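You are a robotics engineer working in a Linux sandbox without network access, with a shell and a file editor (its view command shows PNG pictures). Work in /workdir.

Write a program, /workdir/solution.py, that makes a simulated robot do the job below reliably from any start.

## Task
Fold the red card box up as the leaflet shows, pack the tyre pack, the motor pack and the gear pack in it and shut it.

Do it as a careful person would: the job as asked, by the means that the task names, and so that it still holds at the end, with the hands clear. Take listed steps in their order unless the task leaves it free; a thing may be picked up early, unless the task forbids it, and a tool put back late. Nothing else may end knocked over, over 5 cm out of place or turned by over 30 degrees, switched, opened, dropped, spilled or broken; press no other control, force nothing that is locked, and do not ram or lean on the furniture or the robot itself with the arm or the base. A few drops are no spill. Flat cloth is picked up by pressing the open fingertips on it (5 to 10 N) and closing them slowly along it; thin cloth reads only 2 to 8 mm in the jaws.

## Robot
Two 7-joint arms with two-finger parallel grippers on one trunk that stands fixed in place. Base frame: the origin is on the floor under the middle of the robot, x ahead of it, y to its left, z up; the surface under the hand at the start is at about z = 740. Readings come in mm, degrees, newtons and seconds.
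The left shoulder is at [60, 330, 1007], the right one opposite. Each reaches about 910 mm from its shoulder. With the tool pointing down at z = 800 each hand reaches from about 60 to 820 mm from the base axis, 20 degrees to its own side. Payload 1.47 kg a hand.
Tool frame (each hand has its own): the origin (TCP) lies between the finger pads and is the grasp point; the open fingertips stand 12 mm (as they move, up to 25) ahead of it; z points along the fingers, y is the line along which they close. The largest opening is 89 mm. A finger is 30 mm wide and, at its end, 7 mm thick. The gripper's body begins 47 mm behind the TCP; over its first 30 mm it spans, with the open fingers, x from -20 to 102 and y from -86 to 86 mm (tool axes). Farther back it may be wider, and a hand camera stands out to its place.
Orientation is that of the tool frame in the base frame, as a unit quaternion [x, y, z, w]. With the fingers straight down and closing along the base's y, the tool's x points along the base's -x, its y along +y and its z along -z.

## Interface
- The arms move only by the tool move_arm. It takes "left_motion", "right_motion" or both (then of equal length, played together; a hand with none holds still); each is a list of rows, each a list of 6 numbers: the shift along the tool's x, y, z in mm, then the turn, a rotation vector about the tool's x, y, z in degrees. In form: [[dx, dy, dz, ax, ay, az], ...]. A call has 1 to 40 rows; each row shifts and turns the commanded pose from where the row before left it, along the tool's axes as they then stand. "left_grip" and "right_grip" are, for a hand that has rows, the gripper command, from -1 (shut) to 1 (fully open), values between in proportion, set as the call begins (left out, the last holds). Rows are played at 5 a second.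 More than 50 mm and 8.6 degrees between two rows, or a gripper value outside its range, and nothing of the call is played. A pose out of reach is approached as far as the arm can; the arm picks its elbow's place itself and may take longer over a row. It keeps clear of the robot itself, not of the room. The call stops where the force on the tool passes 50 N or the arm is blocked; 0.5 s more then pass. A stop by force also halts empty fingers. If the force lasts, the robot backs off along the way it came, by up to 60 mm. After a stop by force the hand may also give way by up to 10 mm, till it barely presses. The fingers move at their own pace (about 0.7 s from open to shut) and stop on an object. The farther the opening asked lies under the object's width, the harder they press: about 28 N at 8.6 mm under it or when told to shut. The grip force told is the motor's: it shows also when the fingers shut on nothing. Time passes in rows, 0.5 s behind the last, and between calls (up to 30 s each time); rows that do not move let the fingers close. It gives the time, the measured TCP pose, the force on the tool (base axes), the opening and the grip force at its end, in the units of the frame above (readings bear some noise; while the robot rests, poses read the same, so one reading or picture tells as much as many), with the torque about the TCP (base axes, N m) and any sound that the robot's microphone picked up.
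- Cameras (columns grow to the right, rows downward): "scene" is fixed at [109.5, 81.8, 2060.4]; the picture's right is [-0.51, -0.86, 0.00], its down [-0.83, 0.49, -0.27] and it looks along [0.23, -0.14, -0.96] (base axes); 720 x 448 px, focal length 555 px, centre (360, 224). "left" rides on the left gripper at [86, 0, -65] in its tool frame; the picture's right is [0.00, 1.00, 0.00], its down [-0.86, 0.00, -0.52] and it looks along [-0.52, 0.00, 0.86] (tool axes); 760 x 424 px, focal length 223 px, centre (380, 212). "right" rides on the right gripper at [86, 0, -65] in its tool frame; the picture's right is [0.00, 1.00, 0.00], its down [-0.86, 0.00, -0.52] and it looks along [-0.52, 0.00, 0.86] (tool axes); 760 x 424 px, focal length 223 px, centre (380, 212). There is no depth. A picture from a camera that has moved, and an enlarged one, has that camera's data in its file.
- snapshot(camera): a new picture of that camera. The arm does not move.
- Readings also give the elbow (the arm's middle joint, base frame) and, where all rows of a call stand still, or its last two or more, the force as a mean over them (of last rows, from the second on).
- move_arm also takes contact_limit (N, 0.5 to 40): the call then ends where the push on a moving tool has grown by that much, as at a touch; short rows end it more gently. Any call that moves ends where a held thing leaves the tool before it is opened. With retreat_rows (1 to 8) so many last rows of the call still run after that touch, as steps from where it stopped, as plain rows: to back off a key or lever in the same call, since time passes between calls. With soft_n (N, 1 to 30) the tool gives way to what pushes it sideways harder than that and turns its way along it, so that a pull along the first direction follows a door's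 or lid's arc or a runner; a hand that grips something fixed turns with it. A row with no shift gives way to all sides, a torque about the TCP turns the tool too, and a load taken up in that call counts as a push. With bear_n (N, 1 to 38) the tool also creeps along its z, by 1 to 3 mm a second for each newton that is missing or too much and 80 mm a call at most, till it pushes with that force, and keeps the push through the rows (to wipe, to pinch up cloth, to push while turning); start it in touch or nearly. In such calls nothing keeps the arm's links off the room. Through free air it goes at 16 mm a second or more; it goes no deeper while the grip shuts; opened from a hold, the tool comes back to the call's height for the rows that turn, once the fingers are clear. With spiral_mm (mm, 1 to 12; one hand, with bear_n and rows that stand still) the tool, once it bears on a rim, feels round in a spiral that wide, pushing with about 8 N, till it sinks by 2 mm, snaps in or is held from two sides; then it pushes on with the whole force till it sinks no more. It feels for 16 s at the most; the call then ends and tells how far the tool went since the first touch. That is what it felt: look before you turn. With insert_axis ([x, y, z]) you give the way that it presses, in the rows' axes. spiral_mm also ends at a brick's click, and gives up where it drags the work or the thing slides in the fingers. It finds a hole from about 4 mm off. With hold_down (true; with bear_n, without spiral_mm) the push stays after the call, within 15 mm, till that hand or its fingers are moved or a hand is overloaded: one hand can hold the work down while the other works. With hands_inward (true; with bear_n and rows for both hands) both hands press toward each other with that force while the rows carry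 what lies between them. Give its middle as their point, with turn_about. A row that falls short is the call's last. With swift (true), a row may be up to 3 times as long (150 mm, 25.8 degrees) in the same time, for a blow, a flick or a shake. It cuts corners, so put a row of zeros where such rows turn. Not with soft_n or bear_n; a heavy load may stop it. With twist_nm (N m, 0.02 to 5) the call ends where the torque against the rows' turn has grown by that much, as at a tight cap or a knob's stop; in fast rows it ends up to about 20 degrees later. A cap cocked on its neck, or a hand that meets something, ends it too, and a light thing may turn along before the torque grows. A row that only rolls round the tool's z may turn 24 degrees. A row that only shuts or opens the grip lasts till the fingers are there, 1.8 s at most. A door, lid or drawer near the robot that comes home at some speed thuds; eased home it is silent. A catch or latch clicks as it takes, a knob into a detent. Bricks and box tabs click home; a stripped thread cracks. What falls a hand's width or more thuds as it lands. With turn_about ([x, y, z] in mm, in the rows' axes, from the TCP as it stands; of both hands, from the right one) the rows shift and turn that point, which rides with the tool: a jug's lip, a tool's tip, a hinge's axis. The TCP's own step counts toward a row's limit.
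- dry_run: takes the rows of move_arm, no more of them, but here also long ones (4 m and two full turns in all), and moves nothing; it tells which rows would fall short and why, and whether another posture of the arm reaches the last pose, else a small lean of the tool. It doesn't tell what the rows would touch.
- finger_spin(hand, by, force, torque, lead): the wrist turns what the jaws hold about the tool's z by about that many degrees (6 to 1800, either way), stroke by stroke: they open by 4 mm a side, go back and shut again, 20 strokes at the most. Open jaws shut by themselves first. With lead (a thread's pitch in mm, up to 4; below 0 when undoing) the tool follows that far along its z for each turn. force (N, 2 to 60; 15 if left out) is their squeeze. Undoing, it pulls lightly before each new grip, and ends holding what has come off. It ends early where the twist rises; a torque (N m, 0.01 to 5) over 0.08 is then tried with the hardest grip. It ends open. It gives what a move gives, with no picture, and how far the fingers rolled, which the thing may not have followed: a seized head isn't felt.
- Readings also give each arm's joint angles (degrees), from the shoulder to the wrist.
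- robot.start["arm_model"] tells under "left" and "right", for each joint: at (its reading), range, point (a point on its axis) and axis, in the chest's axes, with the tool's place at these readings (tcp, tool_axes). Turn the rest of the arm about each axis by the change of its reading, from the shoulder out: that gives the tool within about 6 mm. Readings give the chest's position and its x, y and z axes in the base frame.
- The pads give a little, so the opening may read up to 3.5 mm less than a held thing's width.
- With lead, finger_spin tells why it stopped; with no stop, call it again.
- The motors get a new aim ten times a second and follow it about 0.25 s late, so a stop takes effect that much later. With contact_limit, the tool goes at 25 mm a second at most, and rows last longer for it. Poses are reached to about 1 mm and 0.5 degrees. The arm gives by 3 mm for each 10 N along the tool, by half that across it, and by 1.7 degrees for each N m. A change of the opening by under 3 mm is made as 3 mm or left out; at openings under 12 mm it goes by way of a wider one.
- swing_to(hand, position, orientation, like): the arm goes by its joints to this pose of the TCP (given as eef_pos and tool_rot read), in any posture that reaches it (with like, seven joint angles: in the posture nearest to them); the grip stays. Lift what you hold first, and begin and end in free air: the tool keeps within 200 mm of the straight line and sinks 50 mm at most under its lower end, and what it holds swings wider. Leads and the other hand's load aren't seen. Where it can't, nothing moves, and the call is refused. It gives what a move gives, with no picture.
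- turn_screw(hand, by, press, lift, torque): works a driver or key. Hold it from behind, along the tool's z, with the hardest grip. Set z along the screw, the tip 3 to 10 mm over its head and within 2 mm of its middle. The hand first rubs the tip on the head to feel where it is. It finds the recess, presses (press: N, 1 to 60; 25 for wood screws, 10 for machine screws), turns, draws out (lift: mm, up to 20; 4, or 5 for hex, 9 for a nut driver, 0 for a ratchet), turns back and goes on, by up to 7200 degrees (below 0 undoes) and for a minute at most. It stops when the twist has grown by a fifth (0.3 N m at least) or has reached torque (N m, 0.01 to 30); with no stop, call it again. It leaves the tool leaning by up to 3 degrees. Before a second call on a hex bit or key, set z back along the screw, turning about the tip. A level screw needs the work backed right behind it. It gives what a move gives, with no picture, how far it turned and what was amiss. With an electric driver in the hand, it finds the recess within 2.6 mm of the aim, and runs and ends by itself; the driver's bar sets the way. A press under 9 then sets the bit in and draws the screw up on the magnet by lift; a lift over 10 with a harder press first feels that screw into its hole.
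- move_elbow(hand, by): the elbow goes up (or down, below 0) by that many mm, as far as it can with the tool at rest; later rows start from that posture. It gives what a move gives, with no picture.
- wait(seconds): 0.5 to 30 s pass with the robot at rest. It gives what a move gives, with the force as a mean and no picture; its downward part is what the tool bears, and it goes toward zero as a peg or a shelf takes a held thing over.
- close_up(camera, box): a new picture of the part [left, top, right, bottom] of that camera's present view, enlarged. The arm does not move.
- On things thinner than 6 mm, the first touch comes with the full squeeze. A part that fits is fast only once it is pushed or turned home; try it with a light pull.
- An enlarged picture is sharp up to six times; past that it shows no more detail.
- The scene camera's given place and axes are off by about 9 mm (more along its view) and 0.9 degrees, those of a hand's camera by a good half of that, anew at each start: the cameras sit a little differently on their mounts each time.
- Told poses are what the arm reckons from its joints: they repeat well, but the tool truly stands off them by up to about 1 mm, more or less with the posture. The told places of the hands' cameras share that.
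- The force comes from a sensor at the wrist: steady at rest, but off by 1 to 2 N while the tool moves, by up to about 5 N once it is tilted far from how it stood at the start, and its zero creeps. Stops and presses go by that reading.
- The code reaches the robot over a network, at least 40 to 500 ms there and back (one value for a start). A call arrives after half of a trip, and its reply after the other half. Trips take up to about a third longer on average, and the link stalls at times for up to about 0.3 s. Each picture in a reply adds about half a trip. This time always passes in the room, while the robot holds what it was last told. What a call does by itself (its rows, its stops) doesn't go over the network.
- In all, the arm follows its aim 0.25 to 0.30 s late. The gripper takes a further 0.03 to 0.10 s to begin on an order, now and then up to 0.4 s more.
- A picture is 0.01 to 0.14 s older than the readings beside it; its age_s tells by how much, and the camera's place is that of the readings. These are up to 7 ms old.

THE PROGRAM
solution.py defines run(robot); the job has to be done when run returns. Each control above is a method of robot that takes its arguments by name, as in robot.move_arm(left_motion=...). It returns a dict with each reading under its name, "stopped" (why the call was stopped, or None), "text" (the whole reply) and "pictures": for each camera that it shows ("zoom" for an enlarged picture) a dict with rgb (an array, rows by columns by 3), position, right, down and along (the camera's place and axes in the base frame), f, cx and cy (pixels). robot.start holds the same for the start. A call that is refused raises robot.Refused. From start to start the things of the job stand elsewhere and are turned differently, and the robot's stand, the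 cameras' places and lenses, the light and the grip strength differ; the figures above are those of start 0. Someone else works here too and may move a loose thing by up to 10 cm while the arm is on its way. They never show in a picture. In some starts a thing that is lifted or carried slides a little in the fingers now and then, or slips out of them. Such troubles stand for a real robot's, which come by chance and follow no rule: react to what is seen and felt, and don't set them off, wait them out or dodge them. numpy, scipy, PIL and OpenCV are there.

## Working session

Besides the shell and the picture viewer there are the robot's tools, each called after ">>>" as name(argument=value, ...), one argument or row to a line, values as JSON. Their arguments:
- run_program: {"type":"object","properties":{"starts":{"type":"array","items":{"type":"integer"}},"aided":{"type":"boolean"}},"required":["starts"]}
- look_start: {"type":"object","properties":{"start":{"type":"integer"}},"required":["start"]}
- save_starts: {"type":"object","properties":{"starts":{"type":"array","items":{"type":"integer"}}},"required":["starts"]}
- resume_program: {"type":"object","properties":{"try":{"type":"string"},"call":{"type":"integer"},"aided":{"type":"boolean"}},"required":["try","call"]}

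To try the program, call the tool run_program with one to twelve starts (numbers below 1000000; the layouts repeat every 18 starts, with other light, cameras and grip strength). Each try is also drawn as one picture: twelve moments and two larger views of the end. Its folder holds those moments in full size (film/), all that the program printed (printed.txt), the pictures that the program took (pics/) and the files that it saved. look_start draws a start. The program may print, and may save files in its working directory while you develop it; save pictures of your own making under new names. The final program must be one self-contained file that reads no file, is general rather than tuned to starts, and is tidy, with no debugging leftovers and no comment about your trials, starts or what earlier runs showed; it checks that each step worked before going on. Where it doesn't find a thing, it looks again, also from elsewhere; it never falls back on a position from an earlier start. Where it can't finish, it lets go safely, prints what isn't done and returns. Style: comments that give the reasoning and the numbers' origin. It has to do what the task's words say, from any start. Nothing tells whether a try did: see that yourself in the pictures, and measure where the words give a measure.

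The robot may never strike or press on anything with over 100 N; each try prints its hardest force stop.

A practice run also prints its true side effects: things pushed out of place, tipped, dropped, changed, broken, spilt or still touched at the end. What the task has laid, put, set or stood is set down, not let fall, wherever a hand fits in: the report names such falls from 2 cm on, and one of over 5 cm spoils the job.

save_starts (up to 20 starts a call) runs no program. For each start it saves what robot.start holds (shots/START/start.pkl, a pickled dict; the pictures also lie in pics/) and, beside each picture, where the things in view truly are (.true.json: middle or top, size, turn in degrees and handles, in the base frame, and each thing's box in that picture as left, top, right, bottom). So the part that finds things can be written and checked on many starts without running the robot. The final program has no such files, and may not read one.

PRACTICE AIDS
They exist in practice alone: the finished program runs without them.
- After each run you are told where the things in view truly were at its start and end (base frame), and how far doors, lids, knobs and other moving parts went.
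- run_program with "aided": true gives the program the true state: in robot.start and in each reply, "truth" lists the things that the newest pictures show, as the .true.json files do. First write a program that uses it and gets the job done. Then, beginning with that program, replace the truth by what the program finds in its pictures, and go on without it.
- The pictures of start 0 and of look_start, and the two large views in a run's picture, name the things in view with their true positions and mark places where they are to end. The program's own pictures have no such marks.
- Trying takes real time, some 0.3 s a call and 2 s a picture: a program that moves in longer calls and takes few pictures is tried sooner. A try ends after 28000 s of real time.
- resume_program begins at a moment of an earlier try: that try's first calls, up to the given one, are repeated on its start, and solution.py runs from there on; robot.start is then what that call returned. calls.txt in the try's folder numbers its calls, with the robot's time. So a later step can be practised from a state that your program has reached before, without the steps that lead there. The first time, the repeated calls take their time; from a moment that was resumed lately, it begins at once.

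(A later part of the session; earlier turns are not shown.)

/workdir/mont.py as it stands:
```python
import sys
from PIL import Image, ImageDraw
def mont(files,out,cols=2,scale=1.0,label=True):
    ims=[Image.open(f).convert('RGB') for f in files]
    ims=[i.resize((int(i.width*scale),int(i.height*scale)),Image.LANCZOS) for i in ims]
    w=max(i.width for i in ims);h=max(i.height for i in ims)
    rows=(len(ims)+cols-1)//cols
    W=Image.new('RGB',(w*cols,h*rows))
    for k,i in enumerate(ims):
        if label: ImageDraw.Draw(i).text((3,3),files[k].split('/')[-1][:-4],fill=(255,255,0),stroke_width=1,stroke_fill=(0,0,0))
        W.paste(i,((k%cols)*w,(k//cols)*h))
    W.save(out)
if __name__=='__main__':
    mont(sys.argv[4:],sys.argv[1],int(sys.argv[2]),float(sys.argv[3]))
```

>>> run_program(
  starts=[0,1,2,3,4,5,6,7,8,9,10,11],
)

```text
start 0: the program ran to its end; ended at 33 s after 17 calls; force stops 0; side effects: none; picture: runs/036_start0/film.png
truly, at the start (base frame, mm): red card box middle [496.0, -70.0, 741.0], turned -57.0 degrees; tyre pack middle [473.0, -309.0, 751.0], turned -81.0 degrees; red card box inside top [497.0, -69.0, 743.0], turned -57.0 degrees; motor pack middle [499.0, 174.0, 752.0], turned -132.0 degrees; gear pack middle [355.0, 156.0, 750.0], turned 137.0 degrees; scrap tray middle [520.0, 300.0, 751.0], turned -93.0 degrees; red card box wall top middle [407.0, -127.0, 741.0], turned to -0.0 degrees (shut 90.0, open 0.0); red card box inner wall middle [387.0, -140.0, 741.0], turned to 0.0 degrees (shut 90.0, open 0.0); red card box front wall middle [427.0, -114.0, 741.0], turned to -0.0 degrees (shut 90.0, open 0.0); red card box right front ear middle [484.0, -205.0, 741.0], turned to -0.0 degrees (shut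 90.0, open 0.0); red card box left lid wing middle [579.0, 100.0, 741.0], turned to 0.0 degrees (shut 90.0, open 0.0); red card box left back ear middle [506.0, 65.0, 741.0], turned to 0.0 degrees (shut 90.0, open 0.0); red card box right side middle [554.0, -159.0, 741.0], turned to 0.0 degrees (shut 90.0, open 0.0); red thumb nut middle [540.0, 437.0, 791.0], turned -90.0 degrees; red card box left front ear middle [367.0, -25.0, 741.0], turned to -0.0 degrees (shut 90.0, open 0.0); red card box left side middle [437.0, 20.0, 741.0], turned to 0.0 degrees (shut 90.0, open 0.0)
truly, at the end (base frame, mm): red card box middle [496.0, -70.0, 741.0], turned -57.0 degrees; tyre pack middle [473.0, -309.0, 751.0], turned -81.0 degrees; red card box inside top [497.0, -69.0, 743.0], turned -57.0 degrees; motor pack middle [499.0, 174.0, 752.0], turned -132.0 degrees; gear pack middle [355.0, 156.0, 750.0], turned 137.0 degrees; red thumb nut middle [540.0, 437.0, 791.0], turned -90.0 degrees; scrap tray middle [520.0, 300.0, 751.0], turned -93.0 degrees; red card box right front ear middle [484.0, -205.0, 741.0], turned to -0.0 degrees (shut 90.0, open 0.0); red card box inner wall middle [387.0, -140.0, 741.0], turned to 0.0 degrees (shut 90.0, open 0.0); red card box wall top middle [407.0, -127.0, 741.0], turned to -0.0 degrees (shut 90.0, open 0.0); drive gear middle [540.0, 478.0, 764.0], turned -84.0 degrees; gearbox cover middle [540.0, 505.0, 767.0], turned -90.0 degrees; red card box front wall middle [427.0, -114.0, 741.0], turned to -0.0 degrees (shut 90.0, open 0.0); red card box right side middle [554.0, -159.0, 741.0], turned to 0.0 degrees (shut 90.0, open 0.0); red card box left front ear middle [367.0, -25.0, 741.0], turned to -0.0 degrees (shut 90.0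, open 0.0); red card box left back ear middle [506.0, 65.0, 741.0], turned to 0.0 degrees (shut 90.0, open 0.0)
truly, parts that move: red card box wall top turns from 90 (shut) to 0 (open) degrees: -0 at the start, -0 to -0 on the way, -0 at the end; red card box inner wall turns from 90 (shut) to 0 (open) degrees: 0 at the start, 0 to 0 on the way, 0 at the end; red card box front wall turns from 90 (shut) to 0 (open) degrees: -0 at the start, -0 to -0 on the way, -0 at the end; red card box right front ear turns from 90 (shut) to 0 (open) degrees: -0 at the start, -0 to -0 on the way, -0 at the end; red card box left lid wing turns from 90 (shut) to 0 (open) degrees: 0 at the start, 0 to 0 on the way, 0 at the end; red card box left back ear turns from 90 (shut) to 0 (open) degrees: 0 at the start, 0 to 0 on the way, 0 at the end; red card box right side turns from 90 (shut) to 0 (open) degrees: 0 at the start, 0 to 0 on the way, 0 at the end; red card box left front ear turns from 90 (shut) to 0 (open) degrees: -0 at the start, -0 to -0 on the way, -0 at the end

start 1: the program ran to its end; ended at 32 s after 17 calls; force stops 0; side effects: none; picture: runs/036_start1/film.png
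truly, at the start (base frame, mm): red card box middle [492.0, -14.0, 741.0], turned -101.0 degrees; tyre pack middle [447.0, -247.0, 751.0], turned -96.0 degrees; red card box inside top [494.0, -14.0, 743.0], turned -101.0 degrees; motor pack middle [497.0, 215.0, 752.0], turned 42.0 degrees; gear pack middle [674.0, 125.0, 750.0], turned 139.0 degrees; red card box right back ear middle [551.0, -135.0, 741.0], turned to 0.0 degrees (shut 90.0, open 0.0); red card box right lid wing middle [632.0, -141.0, 741.0], turned to 0.0 degrees (shut 90.0, open 0.0); red card box right side middle [471.0, -119.0, 741.0], turned to 0.0 degrees (shut 90.0, open 0.0); red card box left front ear middle [430.0, 107.0, 741.0], turned to -0.0 degrees (shut 90.0, open 0.0); red card box right front ear middle [389.0, -102.0, 741.0], turned to -0.0 degrees (shut 90.0, open 0.0); red card box left side middle [513.0, 91.0, 741.0], turned to 0.0 degrees (shut 90.0, open 0.0); red card box back wall middle [573.0, -30.0, 741.0], turned to -0.0 degrees (shut 90.0, open 0.0); red card box lid middle [648.0, -45.0, 741.0], turned to -0.0 degrees (shut 90.0, open 0.0); scrap tray middle [520.0, 400.0, 751.0], turned -93.0 degrees; red card box inner wall middle [365.0, 11.0, 741.0], turned to 0.0 degrees (shut 90.0, open 0.0); red card box wall top middle [388.0, 7.0, 741.0], turned to -0.0 degrees (shut 90.0, open 0.0)
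truly, at the end (base frame, mm): red card box middle [492.0, -14.0, 741.0], turned -101.0 degrees; tyre pack middle [447.0, -247.0, 751.0], turned -96.0 degrees; red card box inside top [494.0, -14.0, 743.0], turned -101.0 degrees; motor pack middle [497.0, 215.0, 752.0], turned 42.0 degrees; gear pack middle [674.0, 125.0, 750.0], turned 139.0 degrees; scrap tray middle [520.0, 400.0, 751.0], turned -93.0 degrees; red card box right front ear middle [389.0, -102.0, 741.0], turned to -0.0 degrees (shut 90.0, open 0.0); red card box left front ear middle [430.0, 107.0, 741.0], turned to -0.0 degrees (shut 90.0, open 0.0); red card box right side middle [471.0, -119.0, 741.0], turned to 0.0 degrees (shut 90.0, open 0.0); red card box right back ear middle [551.0, -135.0, 741.0], turned to 0.0 degrees (shut 90.0, open 0.0); red card box left side middle [513.0, 91.0, 741.0], turned to 0.0 degrees (shut 90.0, open 0.0); red card box inner wall middle [365.0, 11.0, 741.0], turned to 0.0 degrees (shut 90.0, open 0.0); red card box wall top middle [388.0, 7.0, 741.0], turned to -0.0 degrees (shut 90.0, open 0.0)
truly, parts that move: red card box right back ear turns from 90 (shut) to 0 (open) degrees: 0 at the start, 0 to 0 on the way, 0 at the end; red card box right lid wing turns from 90 (shut) to 0 (open) degrees: 0 at the start, 0 to 0 on the way, 0 at the end; red card box right side turns from 90 (shut) to 0 (open) degrees: 0 at the start, 0 to 0 on the way, 0 at the end; red card box left front ear turns from 90 (shut) to 0 (open) degrees: -0 at the start, -0 to -0 on the way, -0 at the end; red card box right front ear turns from 90 (shut) to 0 (open) degrees: -0 at the start, -0 to -0 on the way, -0 at the end; red card box left side turns from 90 (shut) to 0 (open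) degrees: 0 at the start, 0 to 0 on the way, 0 at the end; red card box back wall turns from 90 (shut) to 0 (open) degrees: -0 at the start, -0 to -0 on the way, -0 at the end; red card box lid turns from 90 (shut) to 0 (open) degrees: -0 at the start, -0 to -0 on the way, -0 at the end

start 2: the program ran to its end; ended at 28 s after 17 calls; force stops 0; side effects: none; picture: runs/036_start2/film.png
truly, at the start (base frame, mm): red card box middle [350.0, 23.0, 741.0], turned -51.0 degrees; tyre pack middle [430.0, -174.0, 751.0], turned -137.0 degrees; red card box inside top [351.0, 24.0, 743.0], turned -51.0 degrees; motor pack middle [514.0, 294.0, 752.0], turned 91.0 degrees; gear pack middle [280.0, 208.0, 750.0], turned -172.0 degrees; red card box right side middle [416.0, -60.0, 741.0], turned to 0.0 degrees (shut 90.0, open 0.0); red card box right front ear middle [351.0, -113.0, 741.0], turned to -0.0 degrees (shut 90.0, open 0.0); red card box right back ear middle [480.0, -9.0, 741.0], turned to 0.0 degrees (shut 90.0, open 0.0); scrap tray middle [420.0, 400.0, 751.0], turned -93.0 degrees; red card box left lid wing middle [416.0, 200.0, 741.0], turned to 0.0 degrees (shut 90.0, open 0.0); red card box front wall middle [285.0, -28.0, 741.0], turned to -0.0 degrees (shut 90.0, open 0.0); red card box right lid wing middle [537.0, 48.0, 741.0], turned to 0.0 degrees (shut 90.0, open 0.0); red card box wall top middle [267.0, -43.0, 741.0], turned to -0.0 degrees (shut 90.0, open 0.0); red card box back wall middle [414.0, 75.0, 741.0], turned to -0.0 degrees (shut 90.0, open 0.0); red card box inner wall middle [248.0, -58.0, 741.0], turned to 0.0 degrees (shut 90.0, open 0.0); red thumb nut middle [440.0, 537.0, 791.0], turned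 -90.0 degrees
truly, at the end (base frame, mm): red card box middle [350.0, 23.0, 741.0], turned -51.0 degrees; tyre pack middle [430.0, -174.0, 751.0], turned -137.0 degrees; red card box inside top [351.0, 24.0, 743.0], turned -51.0 degrees; motor pack middle [514.0, 294.0, 752.0], turned 91.0 degrees; gear pack middle [280.0, 208.0, 750.0], turned -172.0 degrees; scrap tray middle [420.0, 400.0, 751.0], turned -93.0 degrees; red card box left lid wing middle [416.0, 200.0, 741.0], turned to 0.0 degrees (shut 90.0, open 0.0); red card box left back ear middle [347.0, 158.0, 741.0], turned to 0.0 degrees (shut 90.0, open 0.0); red card box right front ear middle [351.0, -113.0, 741.0], turned to -0.0 degrees (shut 90.0, open 0.0); red card box left side middle [283.0, 107.0, 741.0], turned to 0.0 degrees (shut 90.0, open 0.0); gearbox cover middle [440.0, 605.0, 767.0], turned -90.0 degrees; red card box lid middle [474.0, 123.0, 741.0], turned to -0.0 degrees (shut 90.0, open 0.0); red card box lid flap middle [531.0, 168.0, 741.0], turned to 0.0 degrees (shut 90.0, open 0.0); red card box back wall middle [414.0, 75.0, 741.0], turned to -0.0 degrees (shut 90.0, open 0.0); red card box right side middle [416.0, -60.0, 741.0], turned to 0.0 degrees (shut 90.0, open 0.0); red card box inner wall middle [248.0, -58.0, 741.0], turned to 0.0 degrees (shut 90.0, open 0.0)
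truly, parts that move: red card box right side turns from 90 (shut) to 0 (open) degrees: 0 at the start, 0 to 0 on the way, 0 at the end; red card box right front ear turns from 90 (shut) to 0 (open) degrees: -0 at the start, -0 to -0 on the way, -0 at the end; red card box right back ear turns from 90 (shut) to 0 (open) degrees: 0 at the start, 0 to 0 on the way, 0 at the end; red card box left lid wing turns from 90 (shut) to 0 (open) degrees: 0 at the start, 0 to 0 on the way, 0 at the end; red card box front wall turns from 90 (shut) to 0 (open) degrees: -0 at the start, -0 to -0 on the way, -0 at the end; red card box right lid wing turns from 90 (shut) to 0 (open) degrees: 0 at the start, 0 to 0 on the way, 0 at the end; red card box wall top turns from 90 (shut) to 0 (open) degrees: -0 at the start, -0 to -0 on the way, -0 at the end; red card box back wall turns from 90 (shut) to 0 (open) degrees: -0 at the start, -0 to -0 on the way, -0 at the end

start 3: the program ran to its end; ended at 29 s after 17 calls; force stops 0; side effects: none; picture: runs/036_start3/film.png
truly, at the start (base frame, mm): red card box middle [477.0, 2.0, 741.0], turned -108.0 degrees; tyre pack middle [437.0, -171.0, 751.0], turned -48.0 degrees; red card box inside top [478.0, 1.0, 743.0], turned -108.0 degrees; motor pack middle [554.0, 227.0, 752.0], turned 178.0 degrees; gear pack middle [640.0, 161.0, 750.0], turned 169.0 degrees; red card box right side middle [443.0, -100.0, 741.0], turned to 0.0 degrees (shut 90.0, open 0.0); red card box right back ear middle [520.0, -125.0, 741.0], turned to 0.0 degrees (shut 90.0, open 0.0); red card box right front ear middle [363.0, -73.0, 741.0], turned to -0.0 degrees (shut 90.0, open 0.0); red card box back wall middle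 [555.0, -24.0, 741.0], turned to -0.0 degrees (shut 90.0, open 0.0); red card box right lid wing middle [599.0, -142.0, 741.0], turned to 0.0 degrees (shut 90.0, open 0.0); red card box front wall middle [399.0, 28.0, 741.0], turned to -0.0 degrees (shut 90.0, open 0.0); red card box wall top middle [376.0, 35.0, 741.0], turned to -0.0 degrees (shut 90.0, open 0.0); red card box inner wall middle [354.0, 43.0, 741.0], turned to -0.0 degrees (shut 90.0, open 0.0); red card box lid middle [628.0, -49.0, 741.0], turned to -0.0 degrees (shut 90.0, open 0.0); red card box left front ear middle [431.0, 130.0, 741.0], turned to -0.0 degrees (shut 90.0, open 0.0); red card box left side middle [511.0, 103.0, 741.0], turned to 0.0 degrees (shut 90.0, open 0.0)
truly, at the end (base frame, mm): red card box middle [477.0, 2.0, 741.0], turned -108.0 degrees; tyre pack middle [437.0, -171.0, 751.0], turned -48.0 degrees; red card box inside top [478.0, 1.0, 743.0], turned -108.0 degrees; motor pack middle [554.0, 227.0, 752.0], turned 178.0 degrees; gear pack middle [640.0, 161.0, 750.0], turned 169.0 degrees; red card box left front ear middle [431.0, 130.0, 741.0], turned to -0.0 degrees (shut 90.0, open 0.0); scrap tray middle [570.0, 400.0, 751.0], turned -93.0 degrees; red card box right side middle [443.0, -100.0, 741.0], turned to 0.0 degrees (shut 90.0, open 0.0); red card box right front ear middle [363.0, -73.0, 741.0], turned to -0.0 degrees (shut 90.0, open 0.0); red thumb nut middle [590.0, 537.0, 791.0], turned -90.0 degrees; red card box right back ear middle [520.0, -125.0, 741.0], turned to 0.0 degrees (shut 90.0, open 0.0); red card box left side middle [511.0, 103.0, 741.0], turned to 0.0 degrees (shut 90.0, open 0.0); red card box inner wall middle [354.0, 43.0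, 741.0], turned to -0.0 degrees (shut 90.0, open 0.0); red card box wall top middle [376.0, 35.0, 741.0], turned to -0.0 degrees (shut 90.0, open 0.0); red card box front wall middle [399.0, 28.0, 741.0], turned to -0.0 degrees (shut 90.0, open 0.0); red card box right lid wing middle [599.0, -142.0, 741.0], turned to 0.0 degrees (shut 90.0, open 0.0)
truly, parts that move: red card box right side turns from 90 (shut) to 0 (open) degrees: 0 at the start, 0 to 0 on the way, 0 at the end; red card box right back ear turns from 90 (shut) to 0 (open) degrees: 0 at the start, 0 to 0 on the way, 0 at the end; red card box right front ear turns from 90 (shut) to 0 (open) degrees: -0 at the start, -0 to -0 on the way, -0 at the end; red card box back wall turns from 90 (shut) to 0 (open) degrees: -0 at the start, -0 to -0 on the way, -0 at the end; red card box right lid wing turns from 90 (shut) to 0 (open) degrees: 0 at the start, 0 to 0 on the way, 0 at the end; red card box front wall turns from 90 (shut) to 0 (open) degrees: -0 at the start, -0 to -0 on the way, -0 at the end; red card box wall top turns from 90 (shut) to 0 (open) degrees: -0 at the start, -0 to -0 on the way, -0 at the end; red card box inner wall turns from 90 (shut) to 0 (open) degrees: -0 at the start, -0 to -0 on the way, -0 at the end

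start 4: the program ran to its end; ended at 32 s after 17 calls; force stops 0; side effects: none; picture: runs/036_start4/film.png
truly, at the start (base frame, mm): red card box middle [382.0, 140.0, 741.0], turned -132.0 degrees; tyre pack middle [283.0, -54.0, 751.0], turned 31.0 degrees; red card box inside top [384.0, 139.0, 743.0], turned -132.0 degrees; motor pack middle [515.0, 347.0, 752.0], turned 86.0 degrees; gear pack middle [575.0, 270.0, 750.0], turned -158.0 degrees; red thumb nut middle [440.0, 587.0, 791.0], turned -90.0 degrees; scrap tray middle [420.0, 450.0, 751.0], turned -93.0 degrees; drive gear middle [440.0, 628.0, 764.0], turned -84.0 degrees; gearbox cover middle [440.0, 655.0, 767.0], turned -90.0 degrees; red card box lid middle [502.0, 34.0, 741.0], turned to -0.0 degrees (shut 90.0, open 0.0); red card box right lid wing middle [439.0, -40.0, 741.0], turned to 0.0 degrees (shut 90.0, open 0.0); red card box back wall middle [444.0, 85.0, 741.0], turned to -0.0 degrees (shut 90.0, open 0.0); red card box right back ear middle [373.0, 6.0, 741.0], turned to 0.0 degrees (shut 90.0, open 0.0); red card box lid flap middle [556.0, -14.0, 741.0], turned to 0.0 degrees (shut 90.0, open 0.0); red card box left lid wing middle [568.0, 105.0, 741.0], turned to 0.0 degrees (shut 90.0, open 0.0); red card box right side middle [311.0, 60.0, 741.0], turned to 0.0 degrees (shut 90.0, open 0.0)
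truly, at the end (base frame, mm): red card box middle [382.0, 140.0, 741.0], turned -132.0 degrees; tyre pack middle [283.0, -54.0, 751.0], turned 31.0 degrees; red card box inside top [384.0, 139.0, 743.0], turned -132.0 degrees; motor pack middle [515.0, 347.0, 752.0], turned 86.0 degrees; gear pack middle [575.0, 270.0, 750.0], turned -158.0 degrees; red card box left front ear middle [390.0, 276.0, 741.0], turned to -0.0 degrees (shut 90.0, open 0.0); red card box inner wall middle [285.0, 226.0, 741.0], turned to 0.0 degrees (shut 90.0, open 0.0); red card box wall top middle [303.0, 210.0, 741.0], turned to -0.0 degrees (shut 90.0, open 0.0); scrap tray middle [420.0, 450.0, 751.0], turned -93.0 degrees; red card box front wall middle [321.0, 194.0, 741.0], turned to -0.0 degrees (shut 90.0, open 0.0); red card box left side middle [453.0, 220.0, 741.0], turned to 0.0 degrees (shut 90.0, open 0.0); red thumb nut middle [440.0, 587.0, 791.0], turned -90.0 degrees; red card box right front ear middle [249.0, 115.0, 741.0], turned to -0.0 degrees (shut 90.0, open 0.0); red card box left back ear middle [514.0, 166.0, 741.0], turned to 0.0 degrees (shut 90.0, open 0.0); red card box back wall middle [444.0, 85.0, 741.0], turned to -0.0 degrees (shut 90.0, open 0.0); red card box right side middle [311.0, 60.0, 741.0], turned to 0.0 degrees (shut 90.0, open 0.0)
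truly, parts that move: red card box lid turns from 90 (shut) to 0 (open) degrees: -0 at the start, -0 to -0 on the way, -0 at the end; red card box right lid wing turns from 90 (shut) to 0 (open) degrees: 0 at the start, 0 to 0 on the way, 0 at the end; red card box back wall turns from 90 (shut) to 0 (open) degrees: -0 at the start, -0 to -0 on the way, -0 at the end; red card box right back ear turns from 90 (shut) to 0 (open) degrees: 0 at the start, 0 to 0 on the way, 0 at the end; red card box lid flap turns from 90 (shut) to 0 (open) degrees: 0 at the start, 0 to 0 on the way, 0 at the end; red card box left lid wing turns from 90 (shut) to 0 (open) degrees: 0 at the start, 0 to 0 on the way, 0 at the end; red card box right side turns from 90 (shut) to 0 (open) degrees: 0 at the start, 0 to 0 on the way, 0 at the end; red card box left front ear turns from 90 (shut) to 0 (open) degrees: -0 at the start, -0 to -0 on the way, -0 at the end

start 5: the program ran to its end; ended at 39 s after 17 calls; force stops 0; side effects: none; picture: runs/036_start5/film.png
truly, at the start (base frame, mm): red card box middle [422.0, 102.0, 741.0], turned -90.0 degrees; tyre pack middle [435.0, -186.0, 751.0], turned -72.0 degrees; red card box inside top [424.0, 102.0, 743.0], turned -90.0 degrees; motor pack middle [506.0, 319.0, 752.0], turned 82.0 degrees; gear pack middle [587.0, 300.0, 750.0], turned -127.0 degrees; red card box right side middle [421.0, -5.0, 741.0], turned to 0.0 degrees (shut 90.0, open 0.0); red card box right back ear middle [503.0, -5.0, 741.0], turned to 0.0 degrees (shut 90.0, open 0.0); red card box right front ear middle [337.0, -4.0, 741.0], turned to -0.0 degrees (shut 90.0, open 0.0); red card box right lid wing middle [583.0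, 4.0, 741.0], turned to 0.0 degrees (shut 90.0, open 0.0); red card box back wall middle [504.0, 102.0, 741.0], turned to -0.0 degrees (shut 90.0, open 0.0); red card box front wall middle [340.0, 103.0, 741.0], turned to -0.0 degrees (shut 90.0, open 0.0); red card box lid middle [581.0, 101.0, 741.0], turned to -0.0 degrees (shut 90.0, open 0.0); scrap tray middle [520.0, 450.0, 751.0], turned -93.0 degrees; red card box wall top middle [316.0, 103.0, 741.0], turned to -0.0 degrees (shut 90.0, open 0.0); red thumb nut middle [540.0, 587.0, 791.0], turned -90.0 degrees; red card box inner wall middle [292.0, 103.0, 741.0], turned to -0.0 degrees (shut 90.0, open 0.0)
truly, at the end (base frame, mm): red card box middle [422.0, 102.0, 741.0], turned -90.0 degrees; tyre pack middle [435.0, -186.0, 751.0], turned -72.0 degrees; red card box inside top [424.0, 102.0, 743.0], turned -90.0 degrees; motor pack middle [506.0, 319.0, 752.0], turned 82.0 degrees; gear pack middle [587.0, 300.0, 750.0], turned -127.0 degrees; red card box left front ear middle [339.0, 210.0, 741.0], turned to -0.0 degrees (shut 90.0, open 0.0); red card box left side middle [423.0, 210.0, 741.0], turned to 0.0 degrees (shut 90.0, open 0.0); scrap tray middle [520.0, 450.0, 751.0], turned -93.0 degrees; red card box left back ear middle [504.0, 209.0, 741.0], turned to 0.0 degrees (shut 90.0, open 0.0); red card box front wall middle [340.0, 103.0, 741.0], turned to -0.0 degrees (shut 90.0, open 0.0); red card box wall top middle [316.0, 103.0, 741.0], turned to -0.0 degrees (shut 90.0, open 0.0); red card box inner wall middle [292.0, 103.0, 741.0], turned to -0.0 degrees (shut 90.0, open 0.0); red thumb nut middle [540.0, 587.0, 791.0], turned -90.0 degrees; red card box left lid wing middle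 [584.0, 198.0, 741.0], turned to 0.0 degrees (shut 90.0, open 0.0); red card box back wall middle [504.0, 102.0, 741.0], turned to -0.0 degrees (shut 90.0, open 0.0); red card box right front ear middle [337.0, -4.0, 741.0], turned to -0.0 degrees (shut 90.0, open 0.0)
truly, parts that move: red card box right side turns from 90 (shut) to 0 (open) degrees: 0 at the start, 0 to 0 on the way, 0 at the end; red card box right back ear turns from 90 (shut) to 0 (open) degrees: 0 at the start, 0 to 0 on the way, 0 at the end; red card box right front ear turns from 90 (shut) to 0 (open) degrees: -0 at the start, -0 to -0 on the way, -0 at the end; red card box right lid wing turns from 90 (shut) to 0 (open) degrees: 0 at the start, 0 to 0 on the way, 0 at the end; red card box back wall turns from 90 (shut) to 0 (open) degrees: -0 at the start, -0 to -0 on the way, -0 at the end; red card box front wall turns from 90 (shut) to 0 (open) degrees: -0 at the start, -0 to -0 on the way, -0 at the end; red card box lid turns from 90 (shut) to 0 (open) degrees: -0 at the start, -0 to -0 on the way, -0 at the end; red card box wall top turns from 90 (shut) to 0 (open) degrees: -0 at the start, -0 to -0 on the way, -0 at the end

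start 6: the program ran to its end; ended at 31 s after 17 calls; force stops 0; side effects: none; picture: runs/036_start6/film.png
truly, at the start (base frame, mm): red card box middle [503.0, 40.0, 741.0], turned -88.0 degrees; tyre pack middle [568.0, -179.0, 751.0], turned -24.0 degrees; red card box inside top [504.0, 40.0, 743.0], turned -88.0 degrees; motor pack middle [513.0, 220.0, 752.0], turned 177.0 degrees; gear pack middle [343.0, 244.0, 750.0], turned 146.0 degrees; scrap tray middle [520.0, 450.0, 751.0], turned -93.0 degrees; red card box left side middle [499.0, 147.0, 741.0], turned to 0.0 degrees (shut 90.0, open 0.0); red card box right front ear middle [423.0, -69.0, 741.0], turned to -0.0 degrees (shut 90.0, open 0.0); red thumb nut middle [540.0, 587.0, 791.0], turned -90.0 degrees; red card box left front ear middle [415.0, 144.0, 741.0], turned to -0.0 degrees (shut 90.0, open 0.0); red card box right side middle [506.0, -67.0, 741.0], turned to 0.0 degrees (shut 90.0, open 0.0); red card box left back ear middle [581.0, 150.0, 741.0], turned to 0.0 degrees (shut 90.0, open 0.0); red card box right back ear middle [588.0, -64.0, 741.0], turned to 0.0 degrees (shut 90.0, open 0.0); red card box front wall middle [421.0, 38.0, 741.0], turned to -0.0 degrees (shut 90.0, open 0.0); red card box wall top middle [397.0, 37.0, 741.0], turned to -0.0 degrees (shut 90.0, open 0.0); red card box inner wall middle [373.0, 36.0, 741.0], turned to 0.0 degrees (shut 90.0, open 0.0)
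truly, at the end (base frame, mm): red card box middle [503.0, 40.0, 741.0], turned -88.0 degrees; tyre pack middle [568.0, -179.0, 751.0], turned -24.0 degrees; red card box inside top [504.0, 40.0, 743.0], turned -88.0 degrees; motor pack middle [513.0, 220.0, 752.0], turned 177.0 degrees; gear pack middle [343.0, 244.0, 750.0], turned 146.0 degrees; scrap tray middle [520.0, 450.0, 751.0], turned -93.0 degrees; red card box left front ear middle [415.0, 144.0, 741.0], turned to -0.0 degrees (shut 90.0, open 0.0); red card box left side middle [499.0, 147.0, 741.0], turned to 0.0 degrees (shut 90.0, open 0.0); red thumb nut middle [540.0, 587.0, 791.0], turned -90.0 degrees; red card box right front ear middle [423.0, -69.0, 741.0], turned to -0.0 degrees (shut 90.0, open 0.0); red card box inner wall middle [373.0, 36.0, 741.0], turned to 0.0 degrees (shut 90.0, open 0.0); red card box wall top middle [397.0, 37.0, 741.0], turned to -0.0 degrees (shut 90.0, open 0.0); red card box left back ear middle [581.0, 150.0, 741.0], turned to 0.0 degrees (shut 90.0, open 0.0); red card box front wall middle [421.0, 38.0, 741.0], turned to -0.0 degrees (shut 90.0, open 0.0); red card box right side middle [506.0, -67.0, 741.0], turned to 0.0 degrees (shut 90.0, open 0.0)
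truly, parts that move: red card box left side turns from 90 (shut) to 0 (open) degrees: 0 at the start, 0 to 0 on the way, 0 at the end; red card box right front ear turns from 90 (shut) to 0 (open) degrees: -0 at the start, -0 to -0 on the way, -0 at the end; red card box left front ear turns from 90 (shut) to 0 (open) degrees: -0 at the start, -0 to -0 on the way, -0 at the end; red card box right side turns from 90 (shut) to 0 (open) degrees: 0 at the start, 0 to 0 on the way, 0 at the end; red card box left back ear turns from 90 (shut) to 0 (open) degrees: 0 at the start, 0 to 0 on the way, 0 at the end; red card box right back ear turns from 90 (shut) to 0 (open) degrees: 0 at the start, 0 to 0 on the way, 0 at the end; red card box front wall turns from 90 (shut) to 0 (open) degrees: -0 at the start, -0 to -0 on the way, -0 at the end; red card box wall top turns from 90 (shut) to 0 (open) degrees: -0 at the start, -0 to -0 on the way, -0 at the end

start 7: the program ran to its end; ended at 35 s after 17 calls; force stops 0; side effects: none; picture: runs/036_start7/film.png
truly, at the start (base frame, mm): red card box middle [462.0, 71.0, 741.0], turned -124.0 degrees; tyre pack middle [357.0, -141.0, 751.0], turned -137.0 degrees; red card box inside top [463.0, 70.0, 743.0], turned -124.0 degrees; motor pack middle [537.0, 322.0, 752.0], turned -60.0 degrees; gear pack middle [504.0, 233.0, 750.0], turned -33.0 degrees; red card box right lid wing middle [543.0, -99.0, 741.0], turned to 0.0 degrees (shut 90.0, open 0.0); red card box right back ear middle [470.0, -63.0, 741.0], turned to 0.0 degrees (shut 90.0, open 0.0); scrap tray middle [520.0, 450.0, 751.0], turned -93.0 degrees; red thumb nut middle [540.0, 587.0, 791.0], turned -90.0 degrees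; red card box right side middle [402.0, -18.0, 741.0], turned to 0.0 degrees (shut 90.0, open 0.0); red card box lid middle [594.0, -17.0, 741.0], turned to -0.0 degrees (shut 90.0, open 0.0); red card box back wall middle [530.0, 26.0, 741.0], turned to -0.0 degrees (shut 90.0, open 0.0); red card box lid flap middle [655.0, -57.0, 741.0], turned to 0.0 degrees (shut 90.0, open 0.0); red card box left front ear middle [451.0, 207.0, 741.0], turned to -0.0 degrees (shut 90.0, open 0.0); red card box right front ear middle [333.0, 28.0, 741.0], turned to -0.0 degrees (shut 90.0, open 0.0); drive gear middle [540.0, 628.0, 764.0], turned -84.0 degrees
truly, at the end (base frame, mm): red card box middle [462.0, 71.0, 741.0], turned -124.0 degrees; tyre pack middle [357.0, -141.0, 751.0], turned -137.0 degrees; red card box inside top [463.0, 70.0, 743.0], turned -124.0 degrees; motor pack middle [537.0, 322.0, 752.0], turned -60.0 degrees; gear pack middle [504.0, 233.0, 750.0], turned -33.0 degrees; red card box left front ear middle [451.0, 207.0, 741.0], turned to -0.0 degrees (shut 90.0, open 0.0); red card box inner wall middle [354.0, 143.0, 741.0], turned to 0.0 degrees (shut 90.0, open 0.0); scrap tray middle [520.0, 450.0, 751.0], turned -93.0 degrees; red card box wall top middle [373.0, 130.0, 741.0], turned to -0.0 degrees (shut 90.0, open 0.0); red card box front wall middle [393.0, 117.0, 741.0], turned to -0.0 degrees (shut 90.0, open 0.0); red card box left side middle [521.0, 160.0, 741.0], turned to 0.0 degrees (shut 90.0, open 0.0); red thumb nut middle [540.0, 587.0, 791.0], turned -90.0 degrees; red card box right back ear middle [470.0, -63.0, 741.0], turned to 0.0 degrees (shut 90.0, open 0.0); red card box right front ear middle [333.0, 28.0, 741.0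], turned to -0.0 degrees (shut 90.0, open 0.0); red card box right lid wing middle [543.0, -99.0, 741.0], turned to 0.0 degrees (shut 90.0, open 0.0); red card box right side middle [402.0, -18.0, 741.0], turned to 0.0 degrees (shut 90.0, open 0.0)
truly, parts that move: red card box right lid wing turns from 90 (shut) to 0 (open) degrees: 0 at the start, 0 to 0 on the way, 0 at the end; red card box right back ear turns from 90 (shut) to 0 (open) degrees: 0 at the start, 0 to 0 on the way, 0 at the end; red card box right side turns from 90 (shut) to 0 (open) degrees: 0 at the start, 0 to 0 on the way, 0 at the end; red card box lid turns from 90 (shut) to 0 (open) degrees: -0 at the start, -0 to -0 on the way, -0 at the end; red card box back wall turns from 90 (shut) to 0 (open) degrees: -0 at the start, -0 to -0 on the way, -0 at the end; red card box lid flap turns from 90 (shut) to 0 (open) degrees: 0 at the start, 0 to 0 on the way, 0 at the end; red card box left front ear turns from 90 (shut) to 0 (open) degrees: -0 at the start, -0 to -0 on the way, -0 at the end; red card box right front ear turns from 90 (shut) to 0 (open) degrees: -0 at the start, -0 to -0 on the way, -0 at the end

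start 8: the program ran to its end; ended at 31 s after 17 calls; force stops 0; side effects: none; picture: runs/036_start8/film.png
truly, at the start (base frame, mm): red card box middle [546.0, -6.0, 741.0], turned -85.0 degrees; tyre pack middle [505.0, -242.0, 751.0], turned -58.0 degrees; red card box inside top [547.0, -6.0, 743.0], turned -85.0 degrees; motor pack middle [643.0, 191.0, 752.0], turned 15.0 degrees; gear pack middle [459.0, 254.0, 750.0], turned -8.0 degrees; red card box right side middle [555.0, -113.0, 741.0], turned to 0.0 degrees (shut 90.0, open 0.0); red card box right front ear middle [472.0, -120.0, 741.0], turned to -0.0 degrees (shut 90.0, open 0.0); red card box right back ear middle [636.0, -105.0, 741.0], turned to 0.0 degrees (shut 90.0, open 0.0); red card box left side middle [536.0, 101.0, 741.0], turned to 0.0 degrees (shut 90.0, open 0.0); red card box left front ear middle [452.0, 93.0, 741.0], turned to -0.0 degrees (shut 90.0, open 0.0); red card box left back ear middle [617.0, 108.0, 741.0], turned to 0.0 degrees (shut 90.0, open 0.0); scrap tray middle [570.0, 400.0, 751.0], turned -93.0 degrees; red card box right lid wing middle [716.0, -88.0, 741.0], turned to 0.0 degrees (shut 90.0, open 0.0); red card box front wall middle [464.0, -13.0, 741.0], turned to -0.0 degrees (shut 90.0, open 0.0); red card box back wall middle [628.0, 2.0, 741.0], turned to -0.0 degrees (shut 90.0, open 0.0); red card box wall top middle [440.0, -15.0, 741.0], turned to -0.0 degrees (shut 90.0, open 0.0)
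truly, at the end (base frame, mm): red card box middle [546.0, -6.0, 741.0], turned -85.0 degrees; tyre pack middle [505.0, -242.0, 751.0], turned -58.0 degrees; red card box inside top [547.0, -6.0, 743.0], turned -85.0 degrees; motor pack middle [643.0, 191.0, 752.0], turned 15.0 degrees; gear pack middle [459.0, 254.0, 750.0], turned -8.0 degrees; scrap tray middle [570.0, 400.0, 751.0], turned -93.0 degrees; red card box right front ear middle [472.0, -120.0, 741.0], turned to -0.0 degrees (shut 90.0, open 0.0); red card box left front ear middle [452.0, 93.0, 741.0], turned to -0.0 degrees (shut 90.0, open 0.0); red thumb nut middle [590.0, 537.0, 791.0], turned -90.0 degrees; red card box left side middle [536.0, 101.0, 741.0], turned to 0.0 degrees (shut 90.0, open 0.0); red card box right side middle [555.0, -113.0, 741.0], turned to 0.0 degrees (shut 90.0, open 0.0); red card box inner wall middle [417.0, -17.0, 741.0], turned to 0.0 degrees (shut 90.0, open 0.0); drive gear middle [590.0, 578.0, 764.0], turned -84.0 degrees
truly, parts that move: red card box right side turns from 90 (shut) to 0 (open) degrees: 0 at the start, 0 to 0 on the way, 0 at the end; red card box right front ear turns from 90 (shut) to 0 (open) degrees: -0 at the start, -0 to -0 on the way, -0 at the end; red card box right back ear turns from 90 (shut) to 0 (open) degrees: 0 at the start, 0 to 0 on the way, 0 at the end; red card box left side turns from 90 (shut) to 0 (open) degrees: 0 at the start, 0 to 0 on the way, 0 at the end; red card box left front ear turns from 90 (shut) to 0 (open) degrees: -0 at the start, -0 to -0 on the way, -0 at the end; red card box left back ear turns from 90 (shut) to 0 (open) degrees: 0 at the start, 0 to 0 on the way, 0 at the end; red card box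 right lid wing turns from 90 (shut) to 0 (open) degrees: 0 at the start, 0 to 0 on the way, 0 at the end; red card box front wall turns from 90 (shut) to 0 (open) degrees: -0 at the start, -0 to -0 on the way, -0 at the end

start 9: the program ran to its end; ended at 38 s after 17 calls; force stops 0; side effects: none; picture: runs/036_start9/film.png
truly, at the start (base frame, mm): red card box middle [398.0, -93.0, 741.0], turned -64.0 degrees; tyre pack middle [282.0, -302.0, 751.0], turned -93.0 degrees; red card box inside top [399.0, -92.0, 743.0], turned -64.0 degrees; motor pack middle [270.0, 148.0, 752.0], turned 17.0 degrees; gear pack middle [612.0, 160.0, 750.0], turned 124.0 degrees; red card box right front ear middle [370.0, -226.0, 741.0], turned to -0.0 degrees (shut 90.0, open 0.0); red card box right side middle [446.0, -189.0, 741.0], turned to 0.0 degrees (shut 90.0, open 0.0); red card box left lid wing middle [499.0, 66.0, 741.0], turned to 0.0 degrees (shut 90.0, open 0.0); red card box left back ear middle [423.0, 39.0, 741.0], turned to 0.0 degrees (shut 90.0, open 0.0); red card box right back ear middle [519.0, -152.0, 741.0], turned to 0.0 degrees (shut 90.0, open 0.0); scrap tray middle [420.0, 350.0, 751.0], turned -93.0 degrees; red card box left side middle [350.0, 3.0, 741.0], turned to 0.0 degrees (shut 90.0, open 0.0); red card box front wall middle [324.0, -129.0, 741.0], turned to -0.0 degrees (shut 90.0, open 0.0); red card box wall top middle [303.0, -140.0, 741.0], turned to -0.0 degrees (shut 90.0, open 0.0); red card box inner wall middle [282.0, -151.0, 741.0], turned to 0.0 degrees (shut 90.0, open 0.0); red card box lid middle [540.0, -22.0, 741.0], turned to -0.0 degrees (shut 90.0, open 0.0)
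truly, at the end (base frame, mm): red card box middle [398.0, -93.0, 741.0], turned -64.0 degrees; tyre pack middle [282.0, -302.0, 751.0], turned -93.0 degrees; red card box inside top [399.0, -92.0, 743.0], turned -64.0 degrees; motor pack middle [270.0, 148.0, 752.0], turned 17.0 degrees; gear pack middle [612.0, 160.0, 750.0], turned 124.0 degrees; scrap tray middle [420.0, 350.0, 751.0], turned -93.0 degrees; red card box right front ear middle [370.0, -226.0, 741.0], turned to -0.0 degrees (shut 90.0, open 0.0); red card box right side middle [446.0, -189.0, 741.0], turned to 0.0 degrees (shut 90.0, open 0.0); red card box inner wall middle [282.0, -151.0, 741.0], turned to 0.0 degrees (shut 90.0, open 0.0); red card box wall top middle [303.0, -140.0, 741.0], turned to -0.0 degrees (shut 90.0, open 0.0); red card box front wall middle [324.0, -129.0, 741.0], turned to -0.0 degrees (shut 90.0, open 0.0); red card box right back ear middle [519.0, -152.0, 741.0], turned to 0.0 degrees (shut 90.0, open 0.0); red card box left front ear middle [275.0, -34.0, 741.0], turned to -0.0 degrees (shut 90.0, open 0.0); red card box left back ear middle [423.0, 39.0, 741.0], turned to 0.0 degrees (shut 90.0, open 0.0); red card box back wall middle [472.0, -56.0, 741.0], turned to -0.0 degrees (shut 90.0, open 0.0); leaflet middle [648.0, 555.0, 873.0], turned -90.0 degrees
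truly, parts that move: red card box right front ear turns from 90 (shut) to 0 (open) degrees: -0 at the start, -0 to -0 on the way, -0 at the end; red card box right side turns from 90 (shut) to 0 (open) degrees: 0 at the start, 0 to 0 on the way, 0 at the end; red card box left lid wing turns from 90 (shut) to 0 (open) degrees: 0 at the start, 0 to 0 on the way, 0 at the end; red card box left back ear turns from 90 (shut) to 0 (open) degrees: 0 at the start, 0 to 0 on the way, 0 at the end; red card box right back ear turns from 90 (shut) to 0 (open) degrees: 0 at the start, 0 to 0 on the way, 0 at the end; red card box left side turns from 90 (shut) to 0 (open) degrees: 0 at the start, 0 to 0 on the way, 0 at the end; red card box front wall turns from 90 (shut) to 0 (open) degrees: -0 at the start, -0 to -0 on the way, -0 at the end; red card box wall top turns from 90 (shut) to 0 (open) degrees: -0 at the start, -0 to -0 on the way, -0 at the end

start 10: the program ran to its end; ended at 34 s after 17 calls; force stops 0; side effects: none; picture: runs/036_start10/film.png
truly, at the start (base frame, mm): red card box middle [389.0, 39.0, 741.0], turned -103.0 degrees; tyre pack middle [330.0, -156.0, 751.0], turned 8.0 degrees; red card box inside top [391.0, 39.0, 743.0], turned -103.0 degrees; motor pack middle [408.0, 244.0, 752.0], turned 59.0 degrees; gear pack middle [531.0, 231.0, 750.0], turned 157.0 degrees; red card box right back ear middle [444.0, -83.0, 741.0], turned to 0.0 degrees (shut 90.0, open 0.0); scrap tray middle [420.0, 400.0, 751.0], turned -93.0 degrees; red card box right lid wing middle [524.0, -92.0, 741.0], turned to 0.0 degrees (shut 90.0, open 0.0); red card box right side middle [365.0, -65.0, 741.0], turned to 0.0 degrees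 (shut 90.0, open 0.0); red card box back wall middle [469.0, 21.0, 741.0], turned to -0.0 degrees (shut 90.0, open 0.0); red card box lid middle [544.0, 3.0, 741.0], turned to -0.0 degrees (shut 90.0, open 0.0); red thumb nut middle [440.0, 537.0, 791.0], turned -90.0 degrees; red card box lid flap middle [615.0, -13.0, 741.0], turned to 0.0 degrees (shut 90.0, open 0.0); red card box right front ear middle [283.0, -46.0, 741.0], turned to -0.0 degrees (shut 90.0, open 0.0); red card box front wall middle [309.0, 58.0, 741.0], turned to -0.0 degrees (shut 90.0, open 0.0); red card box left back ear middle [493.0, 125.0, 741.0], turned to 0.0 degrees (shut 90.0, open 0.0)
truly, at the end (base frame, mm): red card box middle [389.0, 39.0, 741.0], turned -103.0 degrees; tyre pack middle [330.0, -156.0, 751.0], turned 8.0 degrees; red card box inside top [391.0, 39.0, 743.0], turned -103.0 degrees; motor pack middle [408.0, 244.0, 752.0], turned 59.0 degrees; gear pack middle [531.0, 231.0, 750.0], turned 157.0 degrees; scrap tray middle [420.0, 400.0, 751.0], turned -93.0 degrees; red card box left front ear middle [332.0, 163.0, 741.0], turned to -0.0 degrees (shut 90.0, open 0.0); red card box left side middle [413.0, 144.0, 741.0], turned to 0.0 degrees (shut 90.0, open 0.0); gearbox cover middle [440.0, 605.0, 767.0], turned -90.0 degrees; red card box left back ear middle [493.0, 125.0, 741.0], turned to 0.0 degrees (shut 90.0, open 0.0); red card box right side middle [365.0, -65.0, 741.0], turned to 0.0 degrees (shut 90.0, open 0.0); red card box inner wall middle [263.0, 69.0, 741.0], turned to 0.0 degrees (shut 90.0, open 0.0); red card box wall top middle [286.0, 64.0, 741.0], turned to -0.0 degrees (shut 90.0, open 0.0); red card box right back ear middle [444.0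, -83.0, 741.0], turned to 0.0 degrees (shut 90.0, open 0.0); red card box front wall middle [309.0, 58.0, 741.0], turned to -0.0 degrees (shut 90.0, open 0.0); red card box right front ear middle [283.0, -46.0, 741.0], turned to -0.0 degrees (shut 90.0, open 0.0)
truly, parts that move: red card box right back ear turns from 90 (shut) to 0 (open) degrees: 0 at the start, 0 to 0 on the way, 0 at the end; red card box right lid wing turns from 90 (shut) to 0 (open) degrees: 0 at the start, 0 to 0 on the way, 0 at the end; red card box right side turns from 90 (shut) to 0 (open) degrees: 0 at the start, 0 to 0 on the way, 0 at the end; red card box back wall turns from 90 (shut) to 0 (open) degrees: -0 at the start, -0 to -0 on the way, -0 at the end; red card box lid turns from 90 (shut) to 0 (open) degrees: -0 at the start, -0 to -0 on the way, -0 at the end; red card box lid flap turns from 90 (shut) to 0 (open) degrees: 0 at the start, 0 to 0 on the way, 0 at the end; red card box right front ear turns from 90 (shut) to 0 (open) degrees: -0 at the start, -0 to -0 on the way, -0 at the end; red card box front wall turns from 90 (shut) to 0 (open) degrees: -0 at the start, -0 to -0 on the way, -0 at the end

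start 11: the program ran to its end; ended at 29 s after 17 calls; force stops 0; side effects: none; picture: runs/036_start11/film.png
truly, at the start (base frame, mm): red card box middle [460.0, 82.0, 741.0], turned -90.0 degrees; tyre pack middle [387.0, -100.0, 751.0], turned 141.0 degrees; red card box inside top [462.0, 82.0, 743.0], turned -90.0 degrees; motor pack middle [476.0, 269.0, 752.0], turned -117.0 degrees; gear pack middle [412.0, 325.0, 750.0], turned 105.0 degrees; red card box right front ear middle [376.0, -24.0, 741.0], turned to -0.0 degrees (shut 90.0, open 0.0); red card box right side middle [460.0, -25.0, 741.0], turned to 0.0 degrees (shut 90.0, open 0.0); red card box left front ear middle [377.0, 190.0, 741.0], turned to -0.0 degrees (shut 90.0, open 0.0); red card box left side middle [461.0, 189.0, 741.0], turned to 0.0 degrees (shut 90.0, open 0.0); red card box front wall middle [378.0, 83.0, 741.0], turned to -0.0 degrees (shut 90.0, open 0.0); red card box wall top middle [354.0, 83.0, 741.0], turned to -0.0 degrees (shut 90.0, open 0.0); red card box inner wall middle [331.0, 83.0, 741.0], turned to 0.0 degrees (shut 90.0, open 0.0); red card box right back ear middle [541.0, -25.0, 741.0], turned to 0.0 degrees (shut 90.0, open 0.0); red card box left back ear middle [542.0, 189.0, 741.0], turned to 0.0 degrees (shut 90.0, open 0.0); red card box back wall middle [543.0, 82.0, 741.0], turned to -0.0 degrees (shut 90.0, open 0.0); red card box right lid wing middle [622.0, -16.0, 741.0], turned to 0.0 degrees (shut 90.0, open 0.0)
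truly, at the end (base frame, mm): red card box middle [460.0, 82.0, 741.0], turned -90.0 degrees; tyre pack middle [387.0, -100.0, 751.0], turned 141.0 degrees; red card box inside top [462.0, 82.0, 743.0], turned -90.0 degrees; motor pack middle [476.0, 269.0, 752.0], turned -117.0 degrees; gear pack middle [412.0, 325.0, 750.0], turned 105.0 degrees; red card box left front ear middle [377.0, 190.0, 741.0], turned to -0.0 degrees (shut 90.0, open 0.0); red card box left side middle [461.0, 189.0, 741.0], turned to 0.0 degrees (shut 90.0, open 0.0); scrap tray middle [520.0, 450.0, 751.0], turned -93.0 degrees; red card box inner wall middle [331.0, 83.0, 741.0], turned to 0.0 degrees (shut 90.0, open 0.0); red card box wall top middle [354.0, 83.0, 741.0], turned to -0.0 degrees (shut 90.0, open 0.0); red card box left back ear middle [542.0, 189.0, 741.0], turned to 0.0 degrees (shut 90.0, open 0.0); red card box front wall middle [378.0, 83.0, 741.0], turned to -0.0 degrees (shut 90.0, open 0.0); red card box right front ear middle [376.0, -24.0, 741.0], turned to -0.0 degrees (shut 90.0, open 0.0); red card box left lid wing middle [623.0, 178.0, 741.0], turned to 0.0 degrees (shut 90.0, open 0.0); red card box back wall middle [543.0, 82.0, 741.0], turned to -0.0 degrees (shut 90.0, open 0.0); red card box right side middle [460.0, -25.0, 741.0], turned to 0.0 degrees (shut 90.0, open 0.0)
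truly, parts that move: red card box right front ear turns from 90 (shut) to 0 (open) degrees: -0 at the start, -0 to -0 on the way, -0 at the end; red card box right side turns from 90 (shut) to 0 (open) degrees: 0 at the start, 0 to 0 on the way, 0 at the end; red card box left front ear turns from 90 (shut) to 0 (open) degrees: -0 at the start, -0 to -0 on the way, -0 at the end; red card box left side turns from 90 (shut) to 0 (open) degrees: 0 at the start, 0 to 0 on the way, 0 at the end; red card box front wall turns from 90 (shut) to 0 (open) degrees: -0 at the start, -0 to -0 on the way, -0 at the end; red card box wall top turns from 90 (shut) to 0 (open) degrees: -0 at the start, -0 to -0 on the way, -0 at the end; red card box inner wall turns from 90 (shut) to 0 (open) degrees: 0 at the start, 0 to 0 on the way, 0 at the end; red card box right back ear turns from 90 (shut) to 0 (open) degrees: 0 at the start, 0 to 0 on the way, 0 at the end
```

```bash
cd /workdir; ls runs/036_start5/pics | tr '\n' ' '; python3 mont.py pics/a.png 3 0.68 $(ls runs/036_start5/pics/*.png | grep -v 000_) $(ls runs/036_start6/pics/*.png | grep -v 000_)
```

```text
000_left.json 000_left.png 000_right.json 000_right.png 000_scene.json 000_scene.png 006_right.json 006_right.png 008_right.json 008_right.png 011_right.json 011_right.png 015_left.json 015_left.png 018_left.json 018_left.png 020_left.json 020_left.png 
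```

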